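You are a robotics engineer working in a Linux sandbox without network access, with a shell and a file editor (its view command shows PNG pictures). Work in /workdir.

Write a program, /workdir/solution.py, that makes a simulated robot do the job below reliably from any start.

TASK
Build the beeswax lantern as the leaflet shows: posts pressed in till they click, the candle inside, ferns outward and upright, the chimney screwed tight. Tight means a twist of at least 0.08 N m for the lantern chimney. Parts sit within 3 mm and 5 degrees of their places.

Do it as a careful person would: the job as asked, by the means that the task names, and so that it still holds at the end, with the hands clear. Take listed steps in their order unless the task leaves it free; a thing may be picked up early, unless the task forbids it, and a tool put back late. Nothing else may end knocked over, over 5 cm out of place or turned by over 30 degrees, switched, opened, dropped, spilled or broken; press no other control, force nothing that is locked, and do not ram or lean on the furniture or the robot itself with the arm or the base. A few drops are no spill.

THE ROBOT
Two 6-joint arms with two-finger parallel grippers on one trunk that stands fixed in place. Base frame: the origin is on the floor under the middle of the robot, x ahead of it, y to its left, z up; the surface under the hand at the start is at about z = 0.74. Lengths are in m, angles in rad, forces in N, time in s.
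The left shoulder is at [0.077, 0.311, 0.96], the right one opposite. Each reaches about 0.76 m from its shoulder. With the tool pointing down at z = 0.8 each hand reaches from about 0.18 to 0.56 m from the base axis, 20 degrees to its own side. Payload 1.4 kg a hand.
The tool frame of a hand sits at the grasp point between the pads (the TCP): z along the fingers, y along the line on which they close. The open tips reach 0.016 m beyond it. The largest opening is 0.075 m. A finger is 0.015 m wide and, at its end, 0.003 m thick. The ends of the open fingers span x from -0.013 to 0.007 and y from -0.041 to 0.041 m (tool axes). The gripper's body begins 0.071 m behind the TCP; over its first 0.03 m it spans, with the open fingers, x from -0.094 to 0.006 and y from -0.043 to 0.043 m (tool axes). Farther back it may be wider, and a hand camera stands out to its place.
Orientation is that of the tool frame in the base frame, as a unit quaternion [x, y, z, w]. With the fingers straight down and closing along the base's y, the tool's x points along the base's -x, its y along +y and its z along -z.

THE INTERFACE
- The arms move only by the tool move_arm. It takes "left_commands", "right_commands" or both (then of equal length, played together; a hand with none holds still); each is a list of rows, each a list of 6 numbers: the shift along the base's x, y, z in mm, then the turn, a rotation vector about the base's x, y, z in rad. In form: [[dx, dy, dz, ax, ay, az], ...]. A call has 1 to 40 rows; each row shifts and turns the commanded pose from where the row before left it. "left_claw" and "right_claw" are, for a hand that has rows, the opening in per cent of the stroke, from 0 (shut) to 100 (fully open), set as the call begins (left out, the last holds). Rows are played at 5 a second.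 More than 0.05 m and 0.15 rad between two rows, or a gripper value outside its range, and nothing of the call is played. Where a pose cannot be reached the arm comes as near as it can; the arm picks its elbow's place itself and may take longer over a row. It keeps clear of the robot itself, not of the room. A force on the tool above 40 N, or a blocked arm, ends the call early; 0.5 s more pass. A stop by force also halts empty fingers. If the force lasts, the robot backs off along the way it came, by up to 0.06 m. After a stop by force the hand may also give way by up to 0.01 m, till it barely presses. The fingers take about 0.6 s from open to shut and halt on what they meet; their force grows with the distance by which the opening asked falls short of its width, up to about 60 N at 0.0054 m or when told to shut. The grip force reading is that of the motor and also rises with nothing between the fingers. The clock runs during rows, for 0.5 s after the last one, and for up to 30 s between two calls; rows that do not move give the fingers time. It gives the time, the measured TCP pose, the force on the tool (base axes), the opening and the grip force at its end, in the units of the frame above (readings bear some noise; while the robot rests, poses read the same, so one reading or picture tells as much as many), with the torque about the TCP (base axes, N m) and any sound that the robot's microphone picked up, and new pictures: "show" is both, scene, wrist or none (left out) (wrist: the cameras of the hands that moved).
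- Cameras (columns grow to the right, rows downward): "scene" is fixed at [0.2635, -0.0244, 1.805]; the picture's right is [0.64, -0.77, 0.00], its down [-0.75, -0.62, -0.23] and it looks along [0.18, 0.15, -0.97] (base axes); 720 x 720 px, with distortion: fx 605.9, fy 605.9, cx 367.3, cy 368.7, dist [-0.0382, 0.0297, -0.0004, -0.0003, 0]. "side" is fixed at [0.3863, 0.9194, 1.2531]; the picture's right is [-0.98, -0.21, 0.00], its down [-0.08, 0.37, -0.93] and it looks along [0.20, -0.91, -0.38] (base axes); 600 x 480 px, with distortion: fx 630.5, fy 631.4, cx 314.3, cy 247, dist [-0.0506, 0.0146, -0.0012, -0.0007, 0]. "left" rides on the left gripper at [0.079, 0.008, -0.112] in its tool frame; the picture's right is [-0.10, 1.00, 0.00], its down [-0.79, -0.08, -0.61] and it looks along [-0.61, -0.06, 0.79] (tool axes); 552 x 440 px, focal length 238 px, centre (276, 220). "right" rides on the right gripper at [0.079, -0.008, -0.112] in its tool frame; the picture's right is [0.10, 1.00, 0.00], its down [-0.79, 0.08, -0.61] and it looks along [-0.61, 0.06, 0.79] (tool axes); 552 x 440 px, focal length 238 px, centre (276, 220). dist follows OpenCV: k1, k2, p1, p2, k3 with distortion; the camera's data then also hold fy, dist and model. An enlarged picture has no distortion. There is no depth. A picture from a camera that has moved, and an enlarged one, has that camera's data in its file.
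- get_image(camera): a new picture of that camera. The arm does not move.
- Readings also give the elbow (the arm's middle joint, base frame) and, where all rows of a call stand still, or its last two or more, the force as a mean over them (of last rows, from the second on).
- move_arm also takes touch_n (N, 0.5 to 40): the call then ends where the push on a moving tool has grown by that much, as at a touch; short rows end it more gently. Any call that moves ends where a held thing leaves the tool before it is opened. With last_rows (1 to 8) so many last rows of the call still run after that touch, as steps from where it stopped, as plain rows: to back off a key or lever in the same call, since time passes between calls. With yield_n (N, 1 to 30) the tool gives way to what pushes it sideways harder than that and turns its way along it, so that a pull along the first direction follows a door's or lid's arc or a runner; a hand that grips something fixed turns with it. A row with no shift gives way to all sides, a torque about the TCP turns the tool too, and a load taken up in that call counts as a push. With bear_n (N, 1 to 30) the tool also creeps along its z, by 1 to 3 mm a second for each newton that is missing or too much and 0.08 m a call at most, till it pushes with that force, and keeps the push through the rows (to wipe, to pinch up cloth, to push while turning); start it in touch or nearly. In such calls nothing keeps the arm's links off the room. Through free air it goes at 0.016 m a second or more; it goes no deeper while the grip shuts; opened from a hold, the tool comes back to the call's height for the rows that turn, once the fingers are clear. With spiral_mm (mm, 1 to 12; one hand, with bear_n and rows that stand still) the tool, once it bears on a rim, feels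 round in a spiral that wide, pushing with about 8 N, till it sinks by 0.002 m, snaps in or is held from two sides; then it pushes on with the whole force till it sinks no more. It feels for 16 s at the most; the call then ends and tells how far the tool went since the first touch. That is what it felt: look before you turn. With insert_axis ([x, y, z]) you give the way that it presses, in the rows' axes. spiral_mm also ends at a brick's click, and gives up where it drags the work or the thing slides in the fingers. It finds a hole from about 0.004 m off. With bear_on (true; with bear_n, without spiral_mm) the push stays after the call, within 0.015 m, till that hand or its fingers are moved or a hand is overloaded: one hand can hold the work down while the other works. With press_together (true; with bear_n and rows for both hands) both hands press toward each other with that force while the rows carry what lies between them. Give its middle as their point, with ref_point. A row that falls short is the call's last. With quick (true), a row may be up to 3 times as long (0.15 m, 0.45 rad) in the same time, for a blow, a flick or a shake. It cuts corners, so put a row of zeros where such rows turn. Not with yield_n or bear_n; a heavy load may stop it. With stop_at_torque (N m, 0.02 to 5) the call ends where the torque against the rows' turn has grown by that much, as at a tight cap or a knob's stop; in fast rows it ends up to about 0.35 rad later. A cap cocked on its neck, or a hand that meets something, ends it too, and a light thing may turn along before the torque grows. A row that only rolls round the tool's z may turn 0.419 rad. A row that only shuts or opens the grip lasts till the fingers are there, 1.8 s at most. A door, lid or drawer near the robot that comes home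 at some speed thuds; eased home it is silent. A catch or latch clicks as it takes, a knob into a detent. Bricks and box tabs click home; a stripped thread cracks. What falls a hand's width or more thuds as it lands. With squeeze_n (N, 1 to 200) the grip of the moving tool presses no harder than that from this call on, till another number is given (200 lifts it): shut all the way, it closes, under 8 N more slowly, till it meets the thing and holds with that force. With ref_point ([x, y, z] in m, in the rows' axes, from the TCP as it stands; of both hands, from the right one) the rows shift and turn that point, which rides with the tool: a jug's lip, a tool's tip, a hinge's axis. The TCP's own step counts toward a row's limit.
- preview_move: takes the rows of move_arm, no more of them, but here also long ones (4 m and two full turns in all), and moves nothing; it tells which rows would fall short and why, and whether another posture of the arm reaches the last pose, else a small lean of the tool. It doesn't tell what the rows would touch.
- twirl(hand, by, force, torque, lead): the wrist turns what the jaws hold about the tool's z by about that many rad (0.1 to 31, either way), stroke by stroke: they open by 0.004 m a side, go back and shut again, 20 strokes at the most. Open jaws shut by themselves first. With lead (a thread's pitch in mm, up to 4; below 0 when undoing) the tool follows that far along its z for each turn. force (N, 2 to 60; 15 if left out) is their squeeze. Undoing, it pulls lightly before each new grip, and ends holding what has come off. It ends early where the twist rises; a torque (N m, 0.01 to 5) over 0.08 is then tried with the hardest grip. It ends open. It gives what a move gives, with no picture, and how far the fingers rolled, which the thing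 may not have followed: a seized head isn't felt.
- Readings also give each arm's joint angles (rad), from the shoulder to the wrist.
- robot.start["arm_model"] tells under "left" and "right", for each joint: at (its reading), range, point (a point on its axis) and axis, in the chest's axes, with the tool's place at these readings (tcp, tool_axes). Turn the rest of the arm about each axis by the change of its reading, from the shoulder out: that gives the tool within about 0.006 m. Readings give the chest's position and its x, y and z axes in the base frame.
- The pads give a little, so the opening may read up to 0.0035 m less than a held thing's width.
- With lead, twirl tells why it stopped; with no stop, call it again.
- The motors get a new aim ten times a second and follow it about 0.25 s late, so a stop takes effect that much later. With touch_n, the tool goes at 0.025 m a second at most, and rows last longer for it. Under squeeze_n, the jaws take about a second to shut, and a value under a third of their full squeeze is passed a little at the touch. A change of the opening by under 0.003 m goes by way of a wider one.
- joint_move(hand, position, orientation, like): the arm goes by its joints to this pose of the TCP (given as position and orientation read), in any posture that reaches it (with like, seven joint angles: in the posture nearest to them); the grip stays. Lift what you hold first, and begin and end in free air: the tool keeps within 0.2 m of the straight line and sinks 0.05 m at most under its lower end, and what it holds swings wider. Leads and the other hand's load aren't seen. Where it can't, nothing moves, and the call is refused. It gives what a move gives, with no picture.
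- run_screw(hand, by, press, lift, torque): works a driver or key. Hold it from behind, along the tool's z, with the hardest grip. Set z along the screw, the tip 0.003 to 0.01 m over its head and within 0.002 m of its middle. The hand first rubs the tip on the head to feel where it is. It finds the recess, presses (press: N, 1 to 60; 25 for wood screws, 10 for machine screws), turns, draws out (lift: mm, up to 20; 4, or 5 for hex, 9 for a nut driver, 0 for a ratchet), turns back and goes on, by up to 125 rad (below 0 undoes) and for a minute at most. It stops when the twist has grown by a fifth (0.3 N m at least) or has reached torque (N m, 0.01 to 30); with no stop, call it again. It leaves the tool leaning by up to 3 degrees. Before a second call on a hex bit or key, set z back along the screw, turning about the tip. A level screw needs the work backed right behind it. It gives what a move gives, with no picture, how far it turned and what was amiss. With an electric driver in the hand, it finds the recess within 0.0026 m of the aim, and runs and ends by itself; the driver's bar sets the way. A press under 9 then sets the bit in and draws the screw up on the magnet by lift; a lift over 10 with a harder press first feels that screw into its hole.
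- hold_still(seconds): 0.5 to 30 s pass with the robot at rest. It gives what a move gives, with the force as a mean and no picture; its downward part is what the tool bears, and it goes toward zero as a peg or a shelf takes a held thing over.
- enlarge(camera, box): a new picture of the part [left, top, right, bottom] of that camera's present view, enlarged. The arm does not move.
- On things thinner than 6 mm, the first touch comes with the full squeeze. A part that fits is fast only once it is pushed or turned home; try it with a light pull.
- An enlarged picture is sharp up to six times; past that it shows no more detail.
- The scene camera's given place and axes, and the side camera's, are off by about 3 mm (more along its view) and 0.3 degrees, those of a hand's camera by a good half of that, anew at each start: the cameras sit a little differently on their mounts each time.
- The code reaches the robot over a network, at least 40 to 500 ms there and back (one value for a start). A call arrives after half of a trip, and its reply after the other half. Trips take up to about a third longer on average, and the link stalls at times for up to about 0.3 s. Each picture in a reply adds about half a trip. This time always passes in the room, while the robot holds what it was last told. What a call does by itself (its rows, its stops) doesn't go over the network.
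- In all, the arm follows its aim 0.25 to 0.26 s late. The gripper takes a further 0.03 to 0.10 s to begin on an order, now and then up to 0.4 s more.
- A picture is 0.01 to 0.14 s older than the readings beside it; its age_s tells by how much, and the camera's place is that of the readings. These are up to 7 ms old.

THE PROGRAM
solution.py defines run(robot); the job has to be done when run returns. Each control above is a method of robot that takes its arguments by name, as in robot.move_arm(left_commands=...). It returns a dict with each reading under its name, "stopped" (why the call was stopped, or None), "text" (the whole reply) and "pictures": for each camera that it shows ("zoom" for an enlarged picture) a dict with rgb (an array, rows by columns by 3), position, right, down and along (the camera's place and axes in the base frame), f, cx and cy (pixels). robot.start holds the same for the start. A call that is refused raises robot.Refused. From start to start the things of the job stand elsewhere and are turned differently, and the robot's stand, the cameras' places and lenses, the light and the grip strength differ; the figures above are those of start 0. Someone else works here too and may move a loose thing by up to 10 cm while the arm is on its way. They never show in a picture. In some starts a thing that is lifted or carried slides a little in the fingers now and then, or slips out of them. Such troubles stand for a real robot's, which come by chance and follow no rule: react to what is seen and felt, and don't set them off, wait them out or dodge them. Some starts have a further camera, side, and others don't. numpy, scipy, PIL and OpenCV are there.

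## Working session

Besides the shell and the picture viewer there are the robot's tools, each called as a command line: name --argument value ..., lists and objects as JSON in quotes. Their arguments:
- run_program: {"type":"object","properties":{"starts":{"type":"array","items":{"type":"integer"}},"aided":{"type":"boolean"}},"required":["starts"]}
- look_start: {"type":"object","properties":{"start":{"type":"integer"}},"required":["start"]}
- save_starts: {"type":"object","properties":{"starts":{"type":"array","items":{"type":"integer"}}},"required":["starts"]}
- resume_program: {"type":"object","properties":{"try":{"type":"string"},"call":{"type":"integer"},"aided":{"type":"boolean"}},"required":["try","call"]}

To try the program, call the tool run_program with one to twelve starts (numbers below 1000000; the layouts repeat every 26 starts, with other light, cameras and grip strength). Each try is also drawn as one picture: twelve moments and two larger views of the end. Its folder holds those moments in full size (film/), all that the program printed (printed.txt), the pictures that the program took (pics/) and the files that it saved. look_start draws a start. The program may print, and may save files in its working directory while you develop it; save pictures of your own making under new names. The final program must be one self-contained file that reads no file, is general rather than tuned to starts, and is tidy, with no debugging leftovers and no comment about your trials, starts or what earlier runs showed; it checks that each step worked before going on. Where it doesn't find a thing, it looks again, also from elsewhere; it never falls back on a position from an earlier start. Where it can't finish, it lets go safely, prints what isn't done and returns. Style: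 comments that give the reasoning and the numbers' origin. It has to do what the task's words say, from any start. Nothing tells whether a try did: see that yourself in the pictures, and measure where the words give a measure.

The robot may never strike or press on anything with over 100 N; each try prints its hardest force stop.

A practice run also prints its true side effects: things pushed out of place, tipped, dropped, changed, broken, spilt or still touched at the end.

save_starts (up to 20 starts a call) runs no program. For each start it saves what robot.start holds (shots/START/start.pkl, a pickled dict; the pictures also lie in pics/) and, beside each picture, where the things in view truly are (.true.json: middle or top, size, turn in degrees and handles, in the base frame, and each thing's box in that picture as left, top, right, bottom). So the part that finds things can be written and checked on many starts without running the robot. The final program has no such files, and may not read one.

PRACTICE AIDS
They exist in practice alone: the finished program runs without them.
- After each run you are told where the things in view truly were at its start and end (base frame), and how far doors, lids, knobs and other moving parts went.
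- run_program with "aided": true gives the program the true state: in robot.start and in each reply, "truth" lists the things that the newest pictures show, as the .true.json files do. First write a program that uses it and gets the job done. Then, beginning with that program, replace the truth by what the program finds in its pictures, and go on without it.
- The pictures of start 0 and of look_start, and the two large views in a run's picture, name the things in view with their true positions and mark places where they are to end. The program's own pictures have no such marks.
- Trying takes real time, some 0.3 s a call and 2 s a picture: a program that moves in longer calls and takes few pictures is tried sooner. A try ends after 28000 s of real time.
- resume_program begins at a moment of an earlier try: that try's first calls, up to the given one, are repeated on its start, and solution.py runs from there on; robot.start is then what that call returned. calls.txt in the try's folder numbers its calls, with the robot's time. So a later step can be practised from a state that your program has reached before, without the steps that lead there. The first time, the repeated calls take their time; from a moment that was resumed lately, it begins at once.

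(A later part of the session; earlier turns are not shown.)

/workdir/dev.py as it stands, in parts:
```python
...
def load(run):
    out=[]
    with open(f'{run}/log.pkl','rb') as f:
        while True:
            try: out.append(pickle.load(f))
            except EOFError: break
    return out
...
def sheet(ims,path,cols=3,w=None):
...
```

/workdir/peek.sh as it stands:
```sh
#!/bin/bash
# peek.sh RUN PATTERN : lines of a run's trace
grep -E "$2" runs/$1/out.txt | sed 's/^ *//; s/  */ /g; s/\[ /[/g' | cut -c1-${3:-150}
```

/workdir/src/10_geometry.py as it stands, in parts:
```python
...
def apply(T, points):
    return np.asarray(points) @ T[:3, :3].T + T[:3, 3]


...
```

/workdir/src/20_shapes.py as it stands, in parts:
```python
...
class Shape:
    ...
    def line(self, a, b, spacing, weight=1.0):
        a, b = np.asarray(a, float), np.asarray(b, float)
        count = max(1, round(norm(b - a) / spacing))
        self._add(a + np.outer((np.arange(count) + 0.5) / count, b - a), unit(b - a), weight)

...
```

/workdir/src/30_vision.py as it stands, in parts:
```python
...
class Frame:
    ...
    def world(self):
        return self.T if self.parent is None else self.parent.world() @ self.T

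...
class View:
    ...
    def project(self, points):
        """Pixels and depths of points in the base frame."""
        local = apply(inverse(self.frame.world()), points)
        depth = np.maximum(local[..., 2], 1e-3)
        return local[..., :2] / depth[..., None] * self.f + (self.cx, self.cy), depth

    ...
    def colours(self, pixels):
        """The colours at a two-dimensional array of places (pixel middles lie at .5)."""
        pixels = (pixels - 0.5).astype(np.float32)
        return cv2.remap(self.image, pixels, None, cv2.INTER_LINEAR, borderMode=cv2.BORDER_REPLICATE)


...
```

View /workdir/runs/027_start7/film.png

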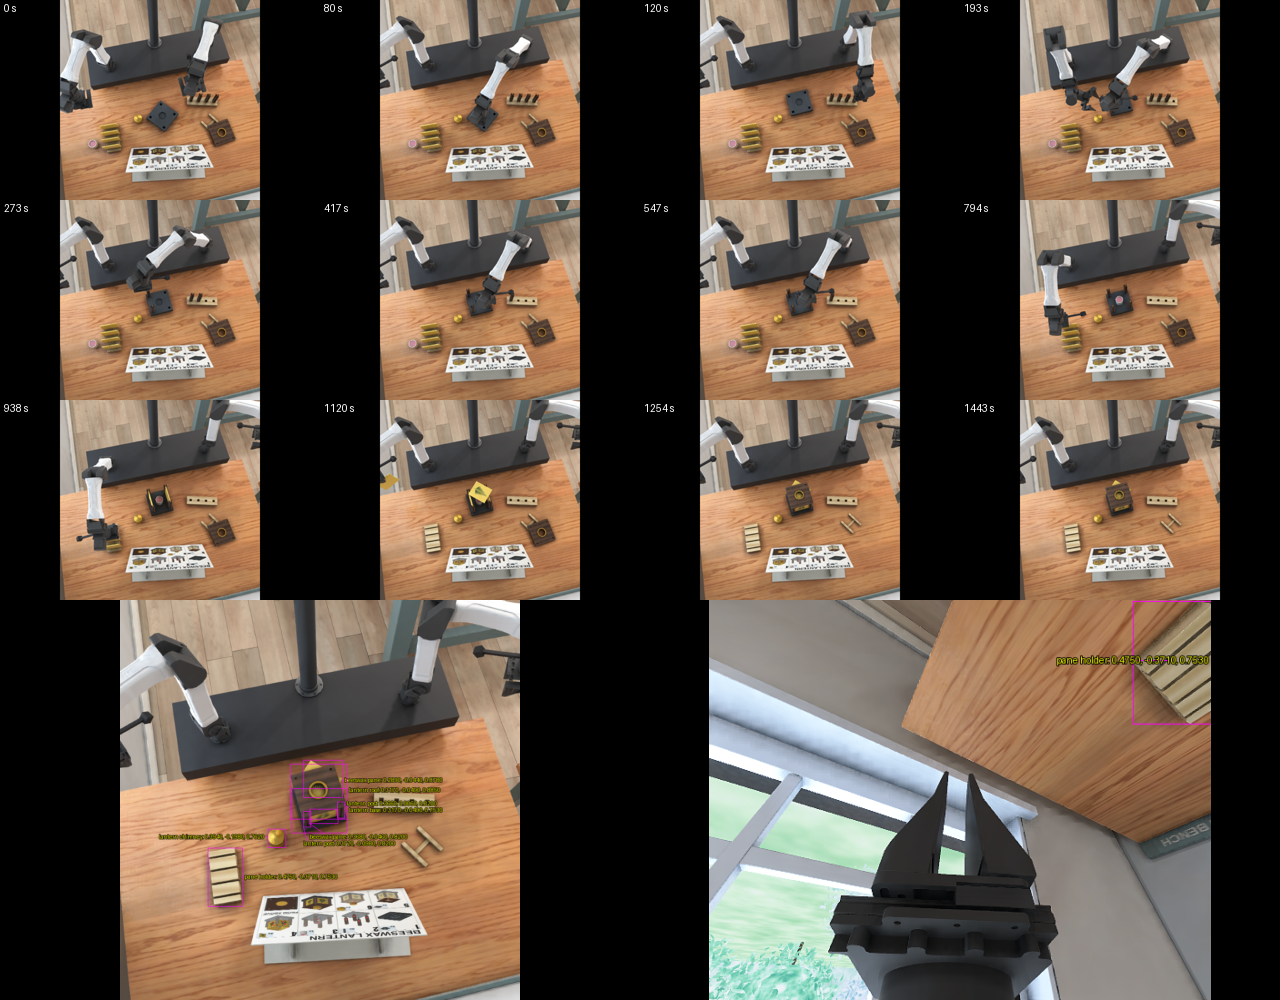

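```bash
cd /workdir; ./peek.sh 027_start7 "CHECKP|TROUBLE|stopped|heard|FIND|> (gauge|survey|drag)" 170 | head -90
```

```text
> survey() #2
FIND base 0.96 [399 -46 740] -50
FIND roof 0.84 [576 280 746] -83
FIND candle 0.69 [482 -481 740] -90
FIND chimney 0.57 [387 -194 740] -90
FIND pane holder 0.82 [469 -367 740] -92
FIND post holder 0.74 [360 218 740] -105
FIND roof rest 0.27 [207 587 740] -90
CHECKPOINT 1 14
> drag(base,.,[305 -45 740]) #14
CHECKPOINT 2 32
#99 l [364.6 -95.5 866.6] lag [-4 -28 -4 -16 -7 -3] F [0.2 0.3 4.3] w 0.017 59.1 ['heard: snap']
> gauge(right,post,.) #103
CHECKPOINT 3 106
#137 l [262.2 -102.7 864.9] lag [-3 -22 -13 2 -6 -4] F [-1.5 0.9 4. ] w 0.0172 58.6 ['heard: snap']
> gauge(right,post,.) #141
CHECKPOINT 4 144
#303 l [360.2 6.4 872.4] lag [2 -18 6 8 8 -1] F [0.5 0.5 1.4] w 0.0171 58.7 ['heard: snap']
!! TROUBLE a post does not hold
!! TROUBLE a post does not hold
> survey() #324
#325 l [164.5 526.3 1020. ] lag [1 4 0 0 -2 0] F [0.2 1. -0.4] w 0.0171 59.4 ['heard: pop']
FIND chimney 0.63 [383 -195 740] -90
FIND roof rest 0.27 [207 587 740] -90
#431 l [360. 7.3 872.3] lag [-2 -25 -7 -3 2 -3] F [3.1 -1.5 5. ] w 0.0171 59.3 ['heard: snap']
> gauge(left,post,.) #435
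CHECKPOINT 5 438
#520 l [256.2 3.9 862.2] lag [-2 -20 -12 6 0 -1] F [-0.6 2.7 5.3] w 0.0173 59.3 ['heard: snap']
> gauge(left,post,.) #524
CHECKPOINT 6 527
> gauge(right,candle,.) #554
CHECKPOINT 7 557
> gauge(left,pane,.) #591
CHECKPOINT 8 594
> gauge(left,pane,.) #629
CHECKPOINT 9 632
#660 r [255.5 -31.7 948.8] lag [0 0 -2 2 -4 0] F [-1.4 -3. 2.4] w 0.0036 59.3 ['stopped in row 26 (right hand): the force on the tool passed its limit at 41 N (the readin
#662 r [254.1 -30.8 946.3] lag [0 -2 0 0 -3 0] F [-0.7 -1. 4. ] w 0.0036 59.4 ['stopped in row 4 (right hand): the force on the tool passed its limit at 43 N (the reading
> gauge(right,pane,.) #665
CHECKPOINT 10 668
!! TROUBLE the base is not where it was
!! TROUBLE the base is not where it was
!! TROUBLE the base is not where it was
!! TROUBLE the base is not where it was
> survey() #688
FIND chimney 0.62 [388 -195 740] -90
FIND roof rest 0.27 [207 587 740] -90
!! TROUBLE the base is not where it was
!! TROUBLE the base is not where it was
!! TROUBLE the base is not where it was
!! TROUBLE the base is not where it was
> survey() #699
FIND roof rest 0.27 [207 587 740] -90
> gauge(left,pane,.) #723
CHECKPOINT 11 726
> gauge(left,roof,.) #767
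!! TROUBLE the roof is not home
!! TROUBLE the roof is not home
> survey() #770
FIND roof rest 0.3 [223 -428 740] 178
> gauge(left,roof,.) #798
!! TROUBLE the roof is not home
!! TROUBLE the roof is not home
> survey() #801
FIND roof rest 0.28 [223 -428 740] 178
> gauge(left,roof,.) #833
!! TROUBLE the roof is not home
!! TROUBLE the roof is not home
> survey() #836
FIND roof rest 0.29 [223 -427 740] 178
> gauge(left,roof,.) #872
!! TROUBLE the roof is not home
!! TROUBLE the roof is not home
> survey() #875
FIND roof rest 0.27 [223 -428 740] 178
!! TROUBLE the roof is not home
```

```bash
cd /workdir/runs/027_start7; ls pics | wc -l; ls fit*.pkl | wc -l; du -sh .; ls -l --time-style=+%H:%M:%S state_*.pkl | awk '{print $6,$7}' | sort | tr '\n' ' '; echo; awk '/CHECKPOINT 4/,/CHECKPOINT 5/' out.txt | sed 's/^ *//; s/  */ /g; s/\[ /[/g' | grep -v "^>" | cut -c1-190 | head -60
```

```text
444
208
496M	.
23:05:07 state_1.pkl 23:05:56 state_2.pkl 23:08:22 state_3.pkl 23:09:45 state_4.pkl 23:20:24 state_5.pkl 23:23:07 state_6.pkl 23:24:23 state_7.pkl 23:26:20 state_8.pkl 23:28:10 state_9.pkl 23:29:53 state_10.pkl 23:35:15 state_11.pkl 
CHECKPOINT 4 144
#145 r [166.3 -526.5 1020.1] lag [6 9 7 -5 -3 -4] F [-0.6 0.2 -1. ] w 0.0752 0.0 
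#146 l claw 0.032 [347.3 195.6 938.4] lag [4 -10 -3 4 -5 -3] F [0.9 -0.7 1. ] w 0.0323 0.0 
fit 51 locate post holder 0.98/106 post 0.87/465 | hand [-0.4, 0.0, 0.2, -0.4, 0.8, 1.0] post [-0.4, -0.0, 0.2, 0.3, 0.8, 5.4] post holder [0.0, -0.4, 0.0, 0.8, -0.5, 5.6]
#149 l [353.9 194.3 900.3] lag [3 -10 -6 5 -2 -7] F [0.6 -0.2 1.1] w 0.0323 0.0 
fit 52 locate post holder 0.96/108 post 0.85/469 | hand [0.1, 0.1, 0.0, 0.4, 0.2, -0.1] post [-0.3, 0.1, 0.2, 0.6, 0.6, 6.8] post holder [0.1, 0.1, 0.0, 0.2, 0.5, -0.1]
#152 l [353.4 194.8 856.3] lag [2 -11 -5 5 2 -4] F [0.1 0.6 1.3] w 0.0323 0.1 
#153 l claw 0.000 [353.4 194.7 856.3] lag [0 -11 -5 5 2 -1] F [0. -0.3 2.3] w 0.0171 59.2 
#154 l [352.6 194.9 883.1] lag [1 10 11 -8 0 3] F [-0.4 -0.5 -1.6] w 0.0171 59.3 
= (left,.)
#155 l [360.3 5.5 899.6] lag [0 9 7 -7 3 8] F [2.4 -2.6 -0.4] w 0.0173 59.0 
= False
fit 53 locate base 0.86/225 post 0.78/145 | hand [-0.1, 0.3, 0.1, 1.4, 3.1, -0.5] base [-0.0, -0.2, 0.0, 0.7, -1.0, 1.2]
fit 54 locate post 0.87/166 | post [0.5, -0.9, 0.1, -8.7, -4.2, 1.6]
fit 55 refine base 0.86/225 post 0.83/312 | post [0.5, -0.9, 0.1, -8.9, -4.4, 1.6] base [-0.0, -0.2, 0.0, 0.7, -1.0, 1.2] hand [-0.1, 0.3, 0.1, 1.4, 3.1, -0.4]
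#158 l [361.3 5.8 885.4] lag [1 -9 -4 1 -8 8] F [0.7 0.4 0.6] w 0.0173 58.9 
off [0.6 -1. 23.2 -3. -1.9 2.9]
steer False 4 [1.2 1.7 3. 4.3 -1.9 -1.3]
fit 56 locate base 0.87/209 post 0.79/141 | hand [-0.1, -0.1, -0.1, 0.5, 1.2, 0.1] base [0.0, 0.2, -0.0, 0.2, -0.7, 1.2]
fit 57 locate post 0.88/173 | post [-0.4, -0.7, 0.3, -6.3, 1.1, 1.3]
fit 58 refine base 0.87/209 post 0.83/314 | post [-0.4, -0.7, 0.3, -6.3, 1.0, 1.3] base [0.0, 0.2, -0.0, 0.2, -0.7, 1.2] hand [-0.1, -0.1, -0.1, 0.5, 1.2, 0.1]
steer True 1 [0.1 0.4 -0. 4.6 -0.2 -0.4]
steer False 1 [-0.3 -0.1 3.6 2.6 1.1 2.6]
steer True 3 [-0.6 0.3 -0.5 6.2 -0.1 0.8]
steer False 1 [0.4 0.6 4.5 5.3 -1.6 4.6]
steer True 4 [-0. 0.1 -0.3 6.6 -3.3 -15.5]
steer False 1 [1.8 1.7 5.3 9.2 -6.5 -2.6]
steer True 2 [0.3 0. -0.9 4.5 -2.3 0.4]
steer False 1 [1.4 1.1 5. 6.6 -4.5 0.4]
steer True 2 [0.1 0.6 -2.2 2.8 -1.8 11.3]
fit 59 locate base 0.89/211 post 0.81/141 | hand [-0.1, -0.1, 0.1, 0.6, 0.8, -0.1] base [-0.1, 0.1, 0.0, 0.3, -0.5, 0.9]
fit 60 locate post 0.86/179 | post [-0.0, -0.4, 0.1, -4.5, -0.8, 1.0]
fit 61 refine base 0.89/211 post 0.83/318 | post [-0.0, -0.4, 0.1, -4.5, -0.8, 1.1] base [-0.1, 0.1, 0.0, 0.4, -0.5, 0.9] hand [-0.1, -0.1, 0.1, 0.6, 0.8, -0.1]
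steer True 1 [-0. 0.2 -0.9 3. -1.4 13.1]
steer False 1 [1.9 2.2 5.5 7.5 -5.8 11.1]
steer True 4 [-0.5 -0.5 -0.4 0.3 8.6 -3. ]
steer False 1 [1.5 2. 4.5 10.9 -0.4 -0.8]
steer False 6 [0.1 0.7 -1.3 14.1 -4.6 13.1]
steer False 1 [0.9 1.2 5.3 15.3 -6.9 2.9]
steer False 6 [-0.4 -0.1 -1.9 6.1 -4.6 3.1]
steer False 1 [-0.4 -0.4 4.2 5. -4.6 8. ]
steer True 3 [-0. -0.2 -0.6 4.6 -1.1 -4.6]
fit 62 locate base 0.89/210 post 0.78/132 | hand [-0.2, -0.1, -0.2, 0.1, 0.8, -0.0] base [-0.2, 0.2, -0.0, -0.1, -0.6, 0.2]
fit 63 locate post 0.84/193 | post [-0.1, -0.2, 0.1, -2.0, -0.2, 2.9]
fit 64 refine base 0.88/210 post 0.82/324 | post [-0.1, -0.2, 0.1, -2.1, -0.2, 2.7] base [-0.2, 0.2, -0.0, -0.2, -0.6, 0.2] hand [-0.2, -0.1, -0.2, -0.0, 0.7, -0.0]
steer True 3 [0.2 -0. -0.5 5.5 2.3 3. ]
steer False 1 [-0.5 -0.6 3.6 1.9 6.6 1.1]
steer True 2 [0.5 0.3 -0.5 6.7 1.5 1.1]
steer False 1 [1. 0.4 4.5 7.4 3.6 -0.6]
steer False 6 [-2.3 -1.4 -3.3 3.6 4.7 11.1]
steer False 1 [-2. -1.1 3.7 4.5 3.8 2.1]
steer True 3 [-0.1 -0.3 0.4 6.2 -3.4 -5.2]
steer False 1 [0.7 0.2 3.4 4.1 -2.7 -5.3]
steer True 4 [-0.9 0.3 -0.7 6.9 -0.6 6.3]
fit 65 locate base 0.90/202 post 0.79/142 | hand [0.3, 0.3, -0.2, 0.1, 1.0, -0.2] base [0.6, -0.5, -0.0, 0.3, -0.2, -1.5]
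fit 66 locate post 0.84/194 | post [0.1, -0.1, -0.1, -1.4, 0.3, 2.2]
fit 67 refine base 0.90/202 post 0.82/336 | post [0.1, -0.1, -0.1, -1.4, 0.3, 2.3] base [0.6, -0.5, -0.0, 0.3, -0.2, -1.5] hand [0.3, 0.3, -0.2, 0.1, 1.0, -0.2]
steer True 1 [-0.1 -0.3 0.7 0.6 -4.7 2.1]
steer False 1 [1.3 1.1 4.9 2.4 -6.2 0.1]
steer False 6 [0.2 0.7 -0.9 2.1 2. 2.7]
```

```bash
cd /workdir/runs/027_start7; awk '/CHECKPOINT 4/,/CHECKPOINT 5/' out.txt | sed 's/^ *//; s/  */ /g; s/\[ /[/g' | grep -v "^>" | cut -c1-190 | grep -B8 -A14 "^#303"; ls -l --time-style=+%H:%M:%S fit0[5-6]?.jpg | awk '{print $6}' | tr '\n' ' '
```

```text
steer False 1 [0.9 0.8 5. 3.1 -10.7 1.5]
steer True 2 [0. -0.2 1.7 1.1 -5.4 -2. ]
fit 74 locate base 0.82/209 post 0.79/136 | hand [-0.0, 0.1, -0.0, -0.4, 0.7, 0.0] base [-0.0, -0.1, -0.0, -0.2, -0.4, -0.2]
fit 75 locate post 0.73/199 | post [-3.1, 0.3, -1.9, 3.1, 23.1, 2.1]
fit 76 refine base 0.84/205 post 0.76/335 | post [-3.2, 0.3, -1.7, 3.2, 24.2, 2.2] base [-0.0, -0.1, -0.0, -0.1, -0.4, -0.2] hand [-0.0, 0.1, -0.0, -0.3, 0.6, -0.0]
steer False 6 [-1.5 -1.2 -1.1 -3.6 15.1 3. ]
steer False 1 [-0.9 -0.4 3.2 2.8 9.4 6.1]
steer False 6 [-1.2 -0.7 -0.3 10. 1.7 -2. ]
#303 l [360.2 6.4 872.4] lag [2 -18 6 8 8 -1] F [0.5 0.5 1.4] w 0.0171 58.7 ['heard: snap']
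steer False 1 [-1.7 -1.1 2.1 6.3 5.6 6. ]
#304 l [361.5 7.2 872.4] lag [3 -26 -9 20 13 11] F [0.3 -1.2 5.5] w 0.0171 59.5 
off [-2.3 0.3 9.1 6.4 3.8 7.8]
#305 l [361.4 7.4 871.6] lag [-1 -35 -21 22 9 7] F [0.3 -1.8 7.7] w 0.0171 59.1 
= False
off [-2.6 0. 8.3 5.1 5.3 7.8]
#306 l [361.2 7.6 871.3] lag [-1 -51 -29 22 10 8] F [1.7 -3. 11.9] w 0.0171 58.9 
= False
off [-2.9 -0.3 8. 4.4 6. 7.8]
#307 l [361. 7.7 870.6] lag [1 -67 -33 15 10 8] F [1.1 -0.9 13.8] w 0.0171 58.6 
= False
off [-2.9 -0.3 7.4 5.7 4.5 7.8]
#308 l [361. 7.7 870.6] lag [1 -87 -45 15 11 9] F [-0.2 -0.2 16.6] w 0.0171 59.1 
= False
23:09:44 23:09:56 23:10:01 23:10:30 23:10:30 23:10:30 23:10:43 23:10:44 23:10:44 23:11:18 23:11:19 23:11:19 23:12:05 23:12:05 23:12:06 23:12:48 23:12:48 23:12:48 23:13:36 23:13:36 
```

View /workdir/runs/027_start7/fit055.jpg

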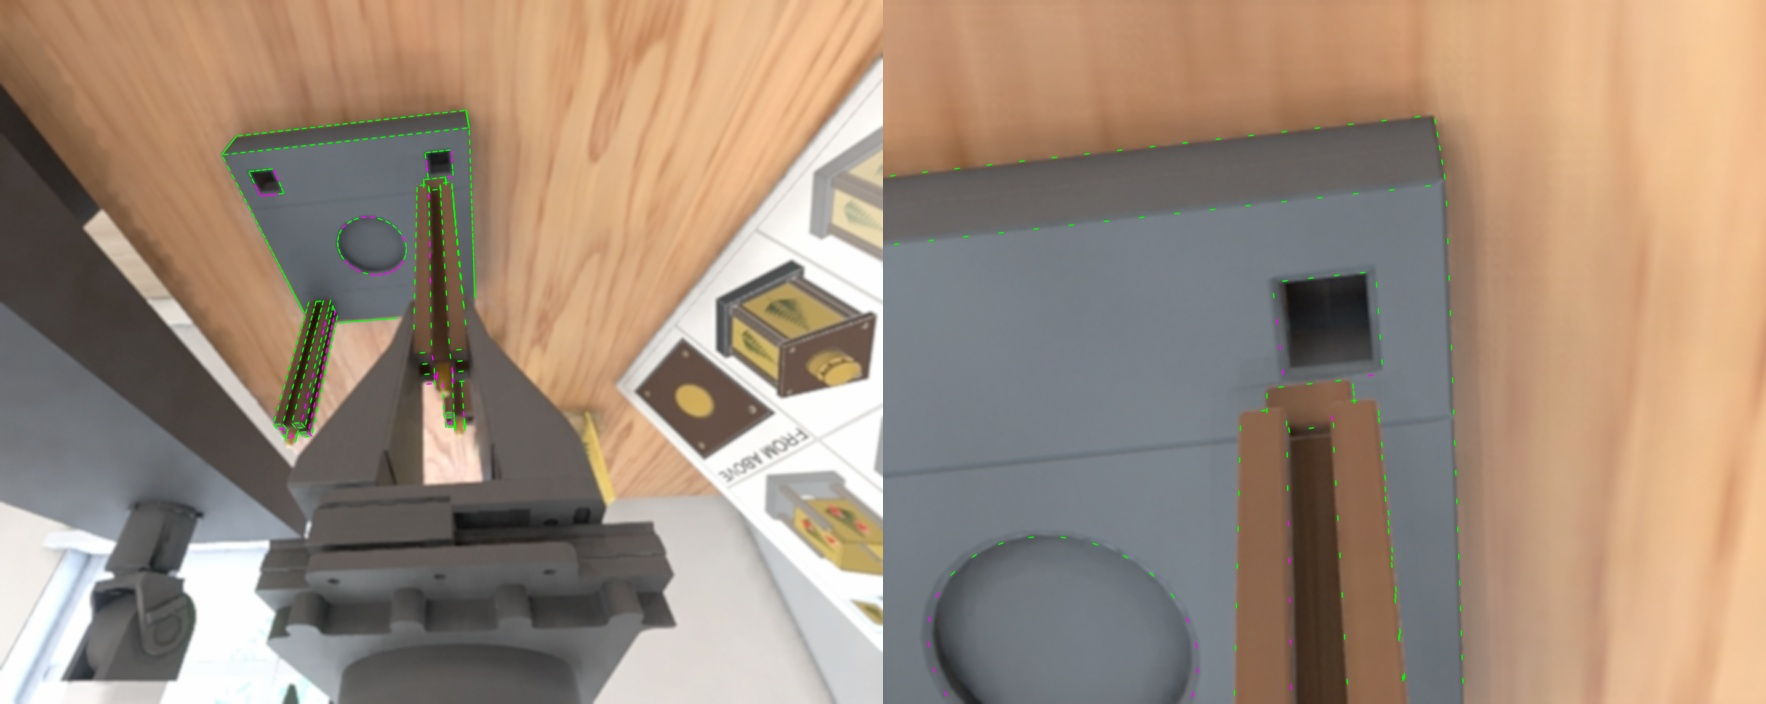

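```bash
cd /workdir/runs/027_start7; f(){ awk "/CHECKPOINT $1 /,/CHECKPOINT $2 /" out.txt | sed 's/^ *//; s/  */ /g; s/\[ /[/g' | grep -v "^>" | cut -c1-${3:-170}; }; f 3 4 | tail -n +9 | grep -v "^= False"; echo; f 9 10 200| tail -n +9
```

```text
#116 l claw 0.000 [366.4 240.7 856. ] lag [-4 -6 -11 10 -5 -6] F [-0.1 0.4 3. ] w 0.0172 58.7 
#117 l [365.7 241.8 882.4] lag [0 16 5 -1 -4 2] F [0. -0.3 -1. ] w 0.0172 58.9 
= (left,.)
#118 l [261.2 -103. 901.8] lag [2 -12 -3 1 -1 3] F [-2.3 0.9 0. ] w 0.0172 58.5 
#119 r claw 0.075 [259.7 -208.4 843.7] lag [-2 -8 -11 13 13 4] F [0.6 -0.3 1.3] w 0.0752 0.0 
= True
fit 40 locate base 0.79/261 post 0.82/89 | hand [1.0, -1.6, -0.3, 7.3, 2.4, -4.5] base [-0.2, -0.2, 0.0, -0.9, -0.1, -0.1]
fit 41 locate base 0.81/116 post 0.85/122 | hand [-0.8, -1.2, 0.5, -2.8, 1.9, 0.9] base [-0.6, 0.9, 0.0, -1.4, -0.9, 4.4]
fit 42 locate post 0.90/185 | post [-1.5, 0.4, -1.0, 1.4, -3.3, 3.3]
fit 43 locate post 0.61/297 | post [0.9, 0.1, -2.1, 1.3, 5.8, 4.0]
fit 44 refine base 0.78/373 post 0.83/510 | post [-0.8, 0.3, -2.7, 1.6, 1.8, 3.7] base [-0.7, 0.6, 0.0, -2.4, -0.6, 1.4] hand [0.6, -2.6, -0.2, 5.6, 3.3, -3.9] hand [-0.8
#124 l [260.9 -102.5 887.1] lag [5 -9 -2 1 3 7] F [-0.9 -0.2 0.5] w 0.0172 58.3 
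off [-0.3 -1.9 22.4 -4.2 1.8 0.4]
steer True 1 [-1.2 -0.5 0.1 -2. 9.4 1.6]
fit 45 locate base 0.75/228 post 0.85/89 | 
fit 46 locate base 0.87/101 post 0.85/122 | hand [0.3, 0.4, -0.2, -0.2, 0.1, -0.2] base [0.6, -0.7, -0.0, 0.2, 0.3, -4.0]
fit 47 locate post 0.90/200 | post [-0.1, 0.1, -0.0, 0.5, -13.4, 4.3]
fit 48 locate post 0.85/354 | post [-0.0, 0.4, 0.0, 4.4, 11.8, 6.8]
fit 49 refine base 0.79/330 post 0.91/563 | post [-0.2, 0.1, 0.0, 0.2, -1.8, 5.3] base [0.6, -0.3, 0.0, -0.3, 0.3, -2.6] hand [0.1, 0.6, 0.0, 2.0, -0.6, 1.7] hand [0.5, 0
steer True 5 [-0.3 0.1 0. -7.6 1.8 -6. ]
steer False 1 [0.5 0.1 2.3 -7.6 -1.9 -1.3]
#136 l [262.1 -102.9 865.5] lag [-6 0 -1 0 -11 -8] F [1.1 -2. 2.1] w 0.0172 59.2 
off [-0.3 -0.2 0.8 -5.3 -1.7 -2.5]
#137 l [262.2 -102.7 864.9] lag [-3 -22 -13 2 -6 -4] F [-1.5 0.9 4. ] w 0.0172 58.6 ['heard: snap']
= True
off [-0.7 -0.1 0.2 -4.8 -0.4 -2.3]
#138 l [262.1 -102.7 865.8] lag [-3 22 20 -1 -6 -4] F [-0.6 1.9 -4.2] w 0.0172 58.6 
off [-0.3 0. 1.1 -3.4 -4. -1.4]
#139 l [261.8 -102.2 865.3] lag [0 0 2 0 0 2] F [-0.4 1.3 -1. ] w 0.0172 59.3 
#140 l claw 0.027 [261.8 -102.3 865.8] lag [0 0 0 2 0 2] F [-0.4 0.5 -0.4] w 0.0264 0.2 
#141 l [261.4 -102.8 912.2] lag [1 9 13 -12 4 4] F [-0.8 -0.2 -0.9] w 0.0264 0.1 
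fit 50 locate base 0.78/219 post 0.93/255 | base [-0.2, 0.4, 0.1, -0.2, 0.1, -0.2] post [0.1, -0.3, -0.2, 0.2, 1.7, 1.9]
= -0.0002
= -0.0002
#144 l [261.4 -102.8 912.2] lag [1 9 13 -12 4 4] F [-0.5 -0.3 -1.1] w 0.0264 0.2 
CHECKPOINT 4 144

#641 r [487.9 -374.8 838.4] lag [2 -15 -2 1 6 7] F [0.2 0.6 0.9] w 0.0197 0.0 
steer True 1 [0.1 0.1 -0.9 2.1 -2.3 -5.1]
#643 r claw 0.000 [487.8 -374.6 838.3] lag [1 -7 -9 9 7 2] F [0.9 -0.3 2.2] w 0.0036 59.4 
#644 r [486.3 -374.2 865.7] lag [2 25 -1 5 5 3] F [-0.4 -0.5 -1.8] w 0.0036 59.1 
= (right,.)
#645 r [259.6 -55.8 997.6] lag [-1 15 -13 13 -4 -3] F [1.5 1.4 0.7] w 0.0036 58.7 
= False
fit 151 locate base 0.60/79 candle 0.91/136 post 0.68/334 pane 0.74/132 | hand [0.3, -0.0, 2.1, 3.7, 1.2, -0.9] base [0.0, -0.2, 0.1, -1.7, 0.1, -4.4]
fit 152 locate pane 0.96/156 | pane [-0.9, 1.1, -4.8, 1.8, 10.2, -2.7]
fit 153 refine base 0.56/85 candle 0.92/136 post 0.68/332 pane 0.87/286 | pane [-0.9, 1.1, -4.8, 1.7, 10.4, -2.8] base [0.0, -0.2, 0.1, -1.9, -0.0, -4.2] hand [0.3, -0.0, 2.1, 4.1, 0.9, -0.9]
#648 r [258.2 -56.9 986.8] lag [0 -10 -2 7 5 -3] F [0.6 0. 0.3] w 0.0036 59.4 
off [1.6 -1.6 122.5 -2.4 -2. -0.7]
steer True 1 [0.7 -0.7 -0.9 -15.4 -16. -1. ]
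fit 154 locate base 0.59/87 candle 0.92/136 post 0.70/318 pane 0.77/129 | hand [-0.1, -0.0, 0.3, 0.9, -0.0, -0.2] base [0.2, -0.1, 0.0, -0.8, 0.1, -0.4]
fit 155 locate pane 0.94/157 | pane [-0.1, 0.2, -0.2, 1.9, 0.4, -3.1]
fit 156 refine base 0.60/87 candle 0.91/136 post 0.70/316 pane 0.87/286 | pane [-0.1, 0.2, -0.2, 1.9, 0.6, -3.1] base [0.2, -0.1, 0.0, -0.8, 0.1, -0.4] hand [-0.1, -0.0, 0.3, 0.9, -0.1, -0.2]
steer False 6 [-0.9 0.6 0.3 -2.1 -2.9 1.3]
steer False 1 [0.1 -0.3 1.5 -3. -3.6 1.3]
#660 r [255.5 -31.7 948.8] lag [0 0 -2 2 -4 0] F [-1.4 -3. 2.4] w 0.0036 59.3 ['stopped in row 26 (right hand): the force on the tool passed its limit at 41 N (the readings are from after the stop); t
off [-39.1 1.9 86.5 47.4 153.7 -2.3]
#662 r [254.1 -30.8 946.3] lag [0 -2 0 0 -3 0] F [-0.7 -1. 4. ] w 0.0036 59.4 ['stopped in row 4 (right hand): the force on the tool passed its limit at 43 N (the readings are from after the stop); th
= False
off [-42.2 1. 84.5 52.8 175. 0.7]
#663 r [254.1 -30.8 946.9] lag [0 -2 0 0 0 0] F [-0.5 -2.3 2.3] w 0.0036 58.6 
#664 r claw 0.013 [253.9 -30.7 946.9] lag [-1 -2 0 0 -2 0] F [0.3 0.3 -0.2] w 0.0137 0.2 
#665 r [253.4 -30.9 987.8] lag [1 5 11 -7 -1 1] F [-0.1 -0.6 -0.5] w 0.0137 0.0 
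fit 157 locate base 0.68/57 candle 0.97/125 post 0.51/209 pane 0.74/157 | hand [1.2, -0.7, 0.9, -0.5, -4.8, 0.3] base [-0.7, -0.9, 0.1, 0.6, -2.5, -4.2] pane [-0.0, 0.2, 1.0, -5.9, -0.1, 4.8]
= 0.001
= 0.001
#668 l [164.5 527.2 1020.4] lag [0 -8 3 -2 -4 -5] F [0.3 0.1 -0.1] w 0.0749 0.2 
CHECKPOINT 10 668
```

```bash
cd /workdir
cat > t26.py <<'EOF'
from aid import *
import glob
ims=[]
for f in sorted(glob.glob('runs/027_start7/fit1[4-7]?.pkl')):
    fit=pickle.load(open(f,'rb'))
    r=[b for b in fit.bodies if b.kind=='pane holder']
    if r and sum(b.kind=='pane' for b in fit.bodies)<=2:
        v=fit.views[0]; X,Y=np.meshgrid(np.arange(-0.05,0.05,0.00025),np.arange(0.09,-0.09,-0.00025))
        P=apply(r[0].world(),np.dstack([X,Y,X*0+0.026])); im=v.colours(v.project(P)[0])[:,:,::-1].astype(np.uint8).copy()
        for y in np.arange(-0.08,0.081,0.01): cv2.line(im,(0,int((0.09-y)/0.00025)),(15,int((0.09-y)/0.00025)),(0,0,255),1)
        ims.append(im); print(f)
sheet(ims[:4],'v/a.jpg',4)
EOF
python3 t26.py
```

```text
runs/027_start7/fit149.pkl
runs/027_start7/fit150.pkl
runs/027_start7/fit158.pkl
runs/027_start7/fit159.pkl
```

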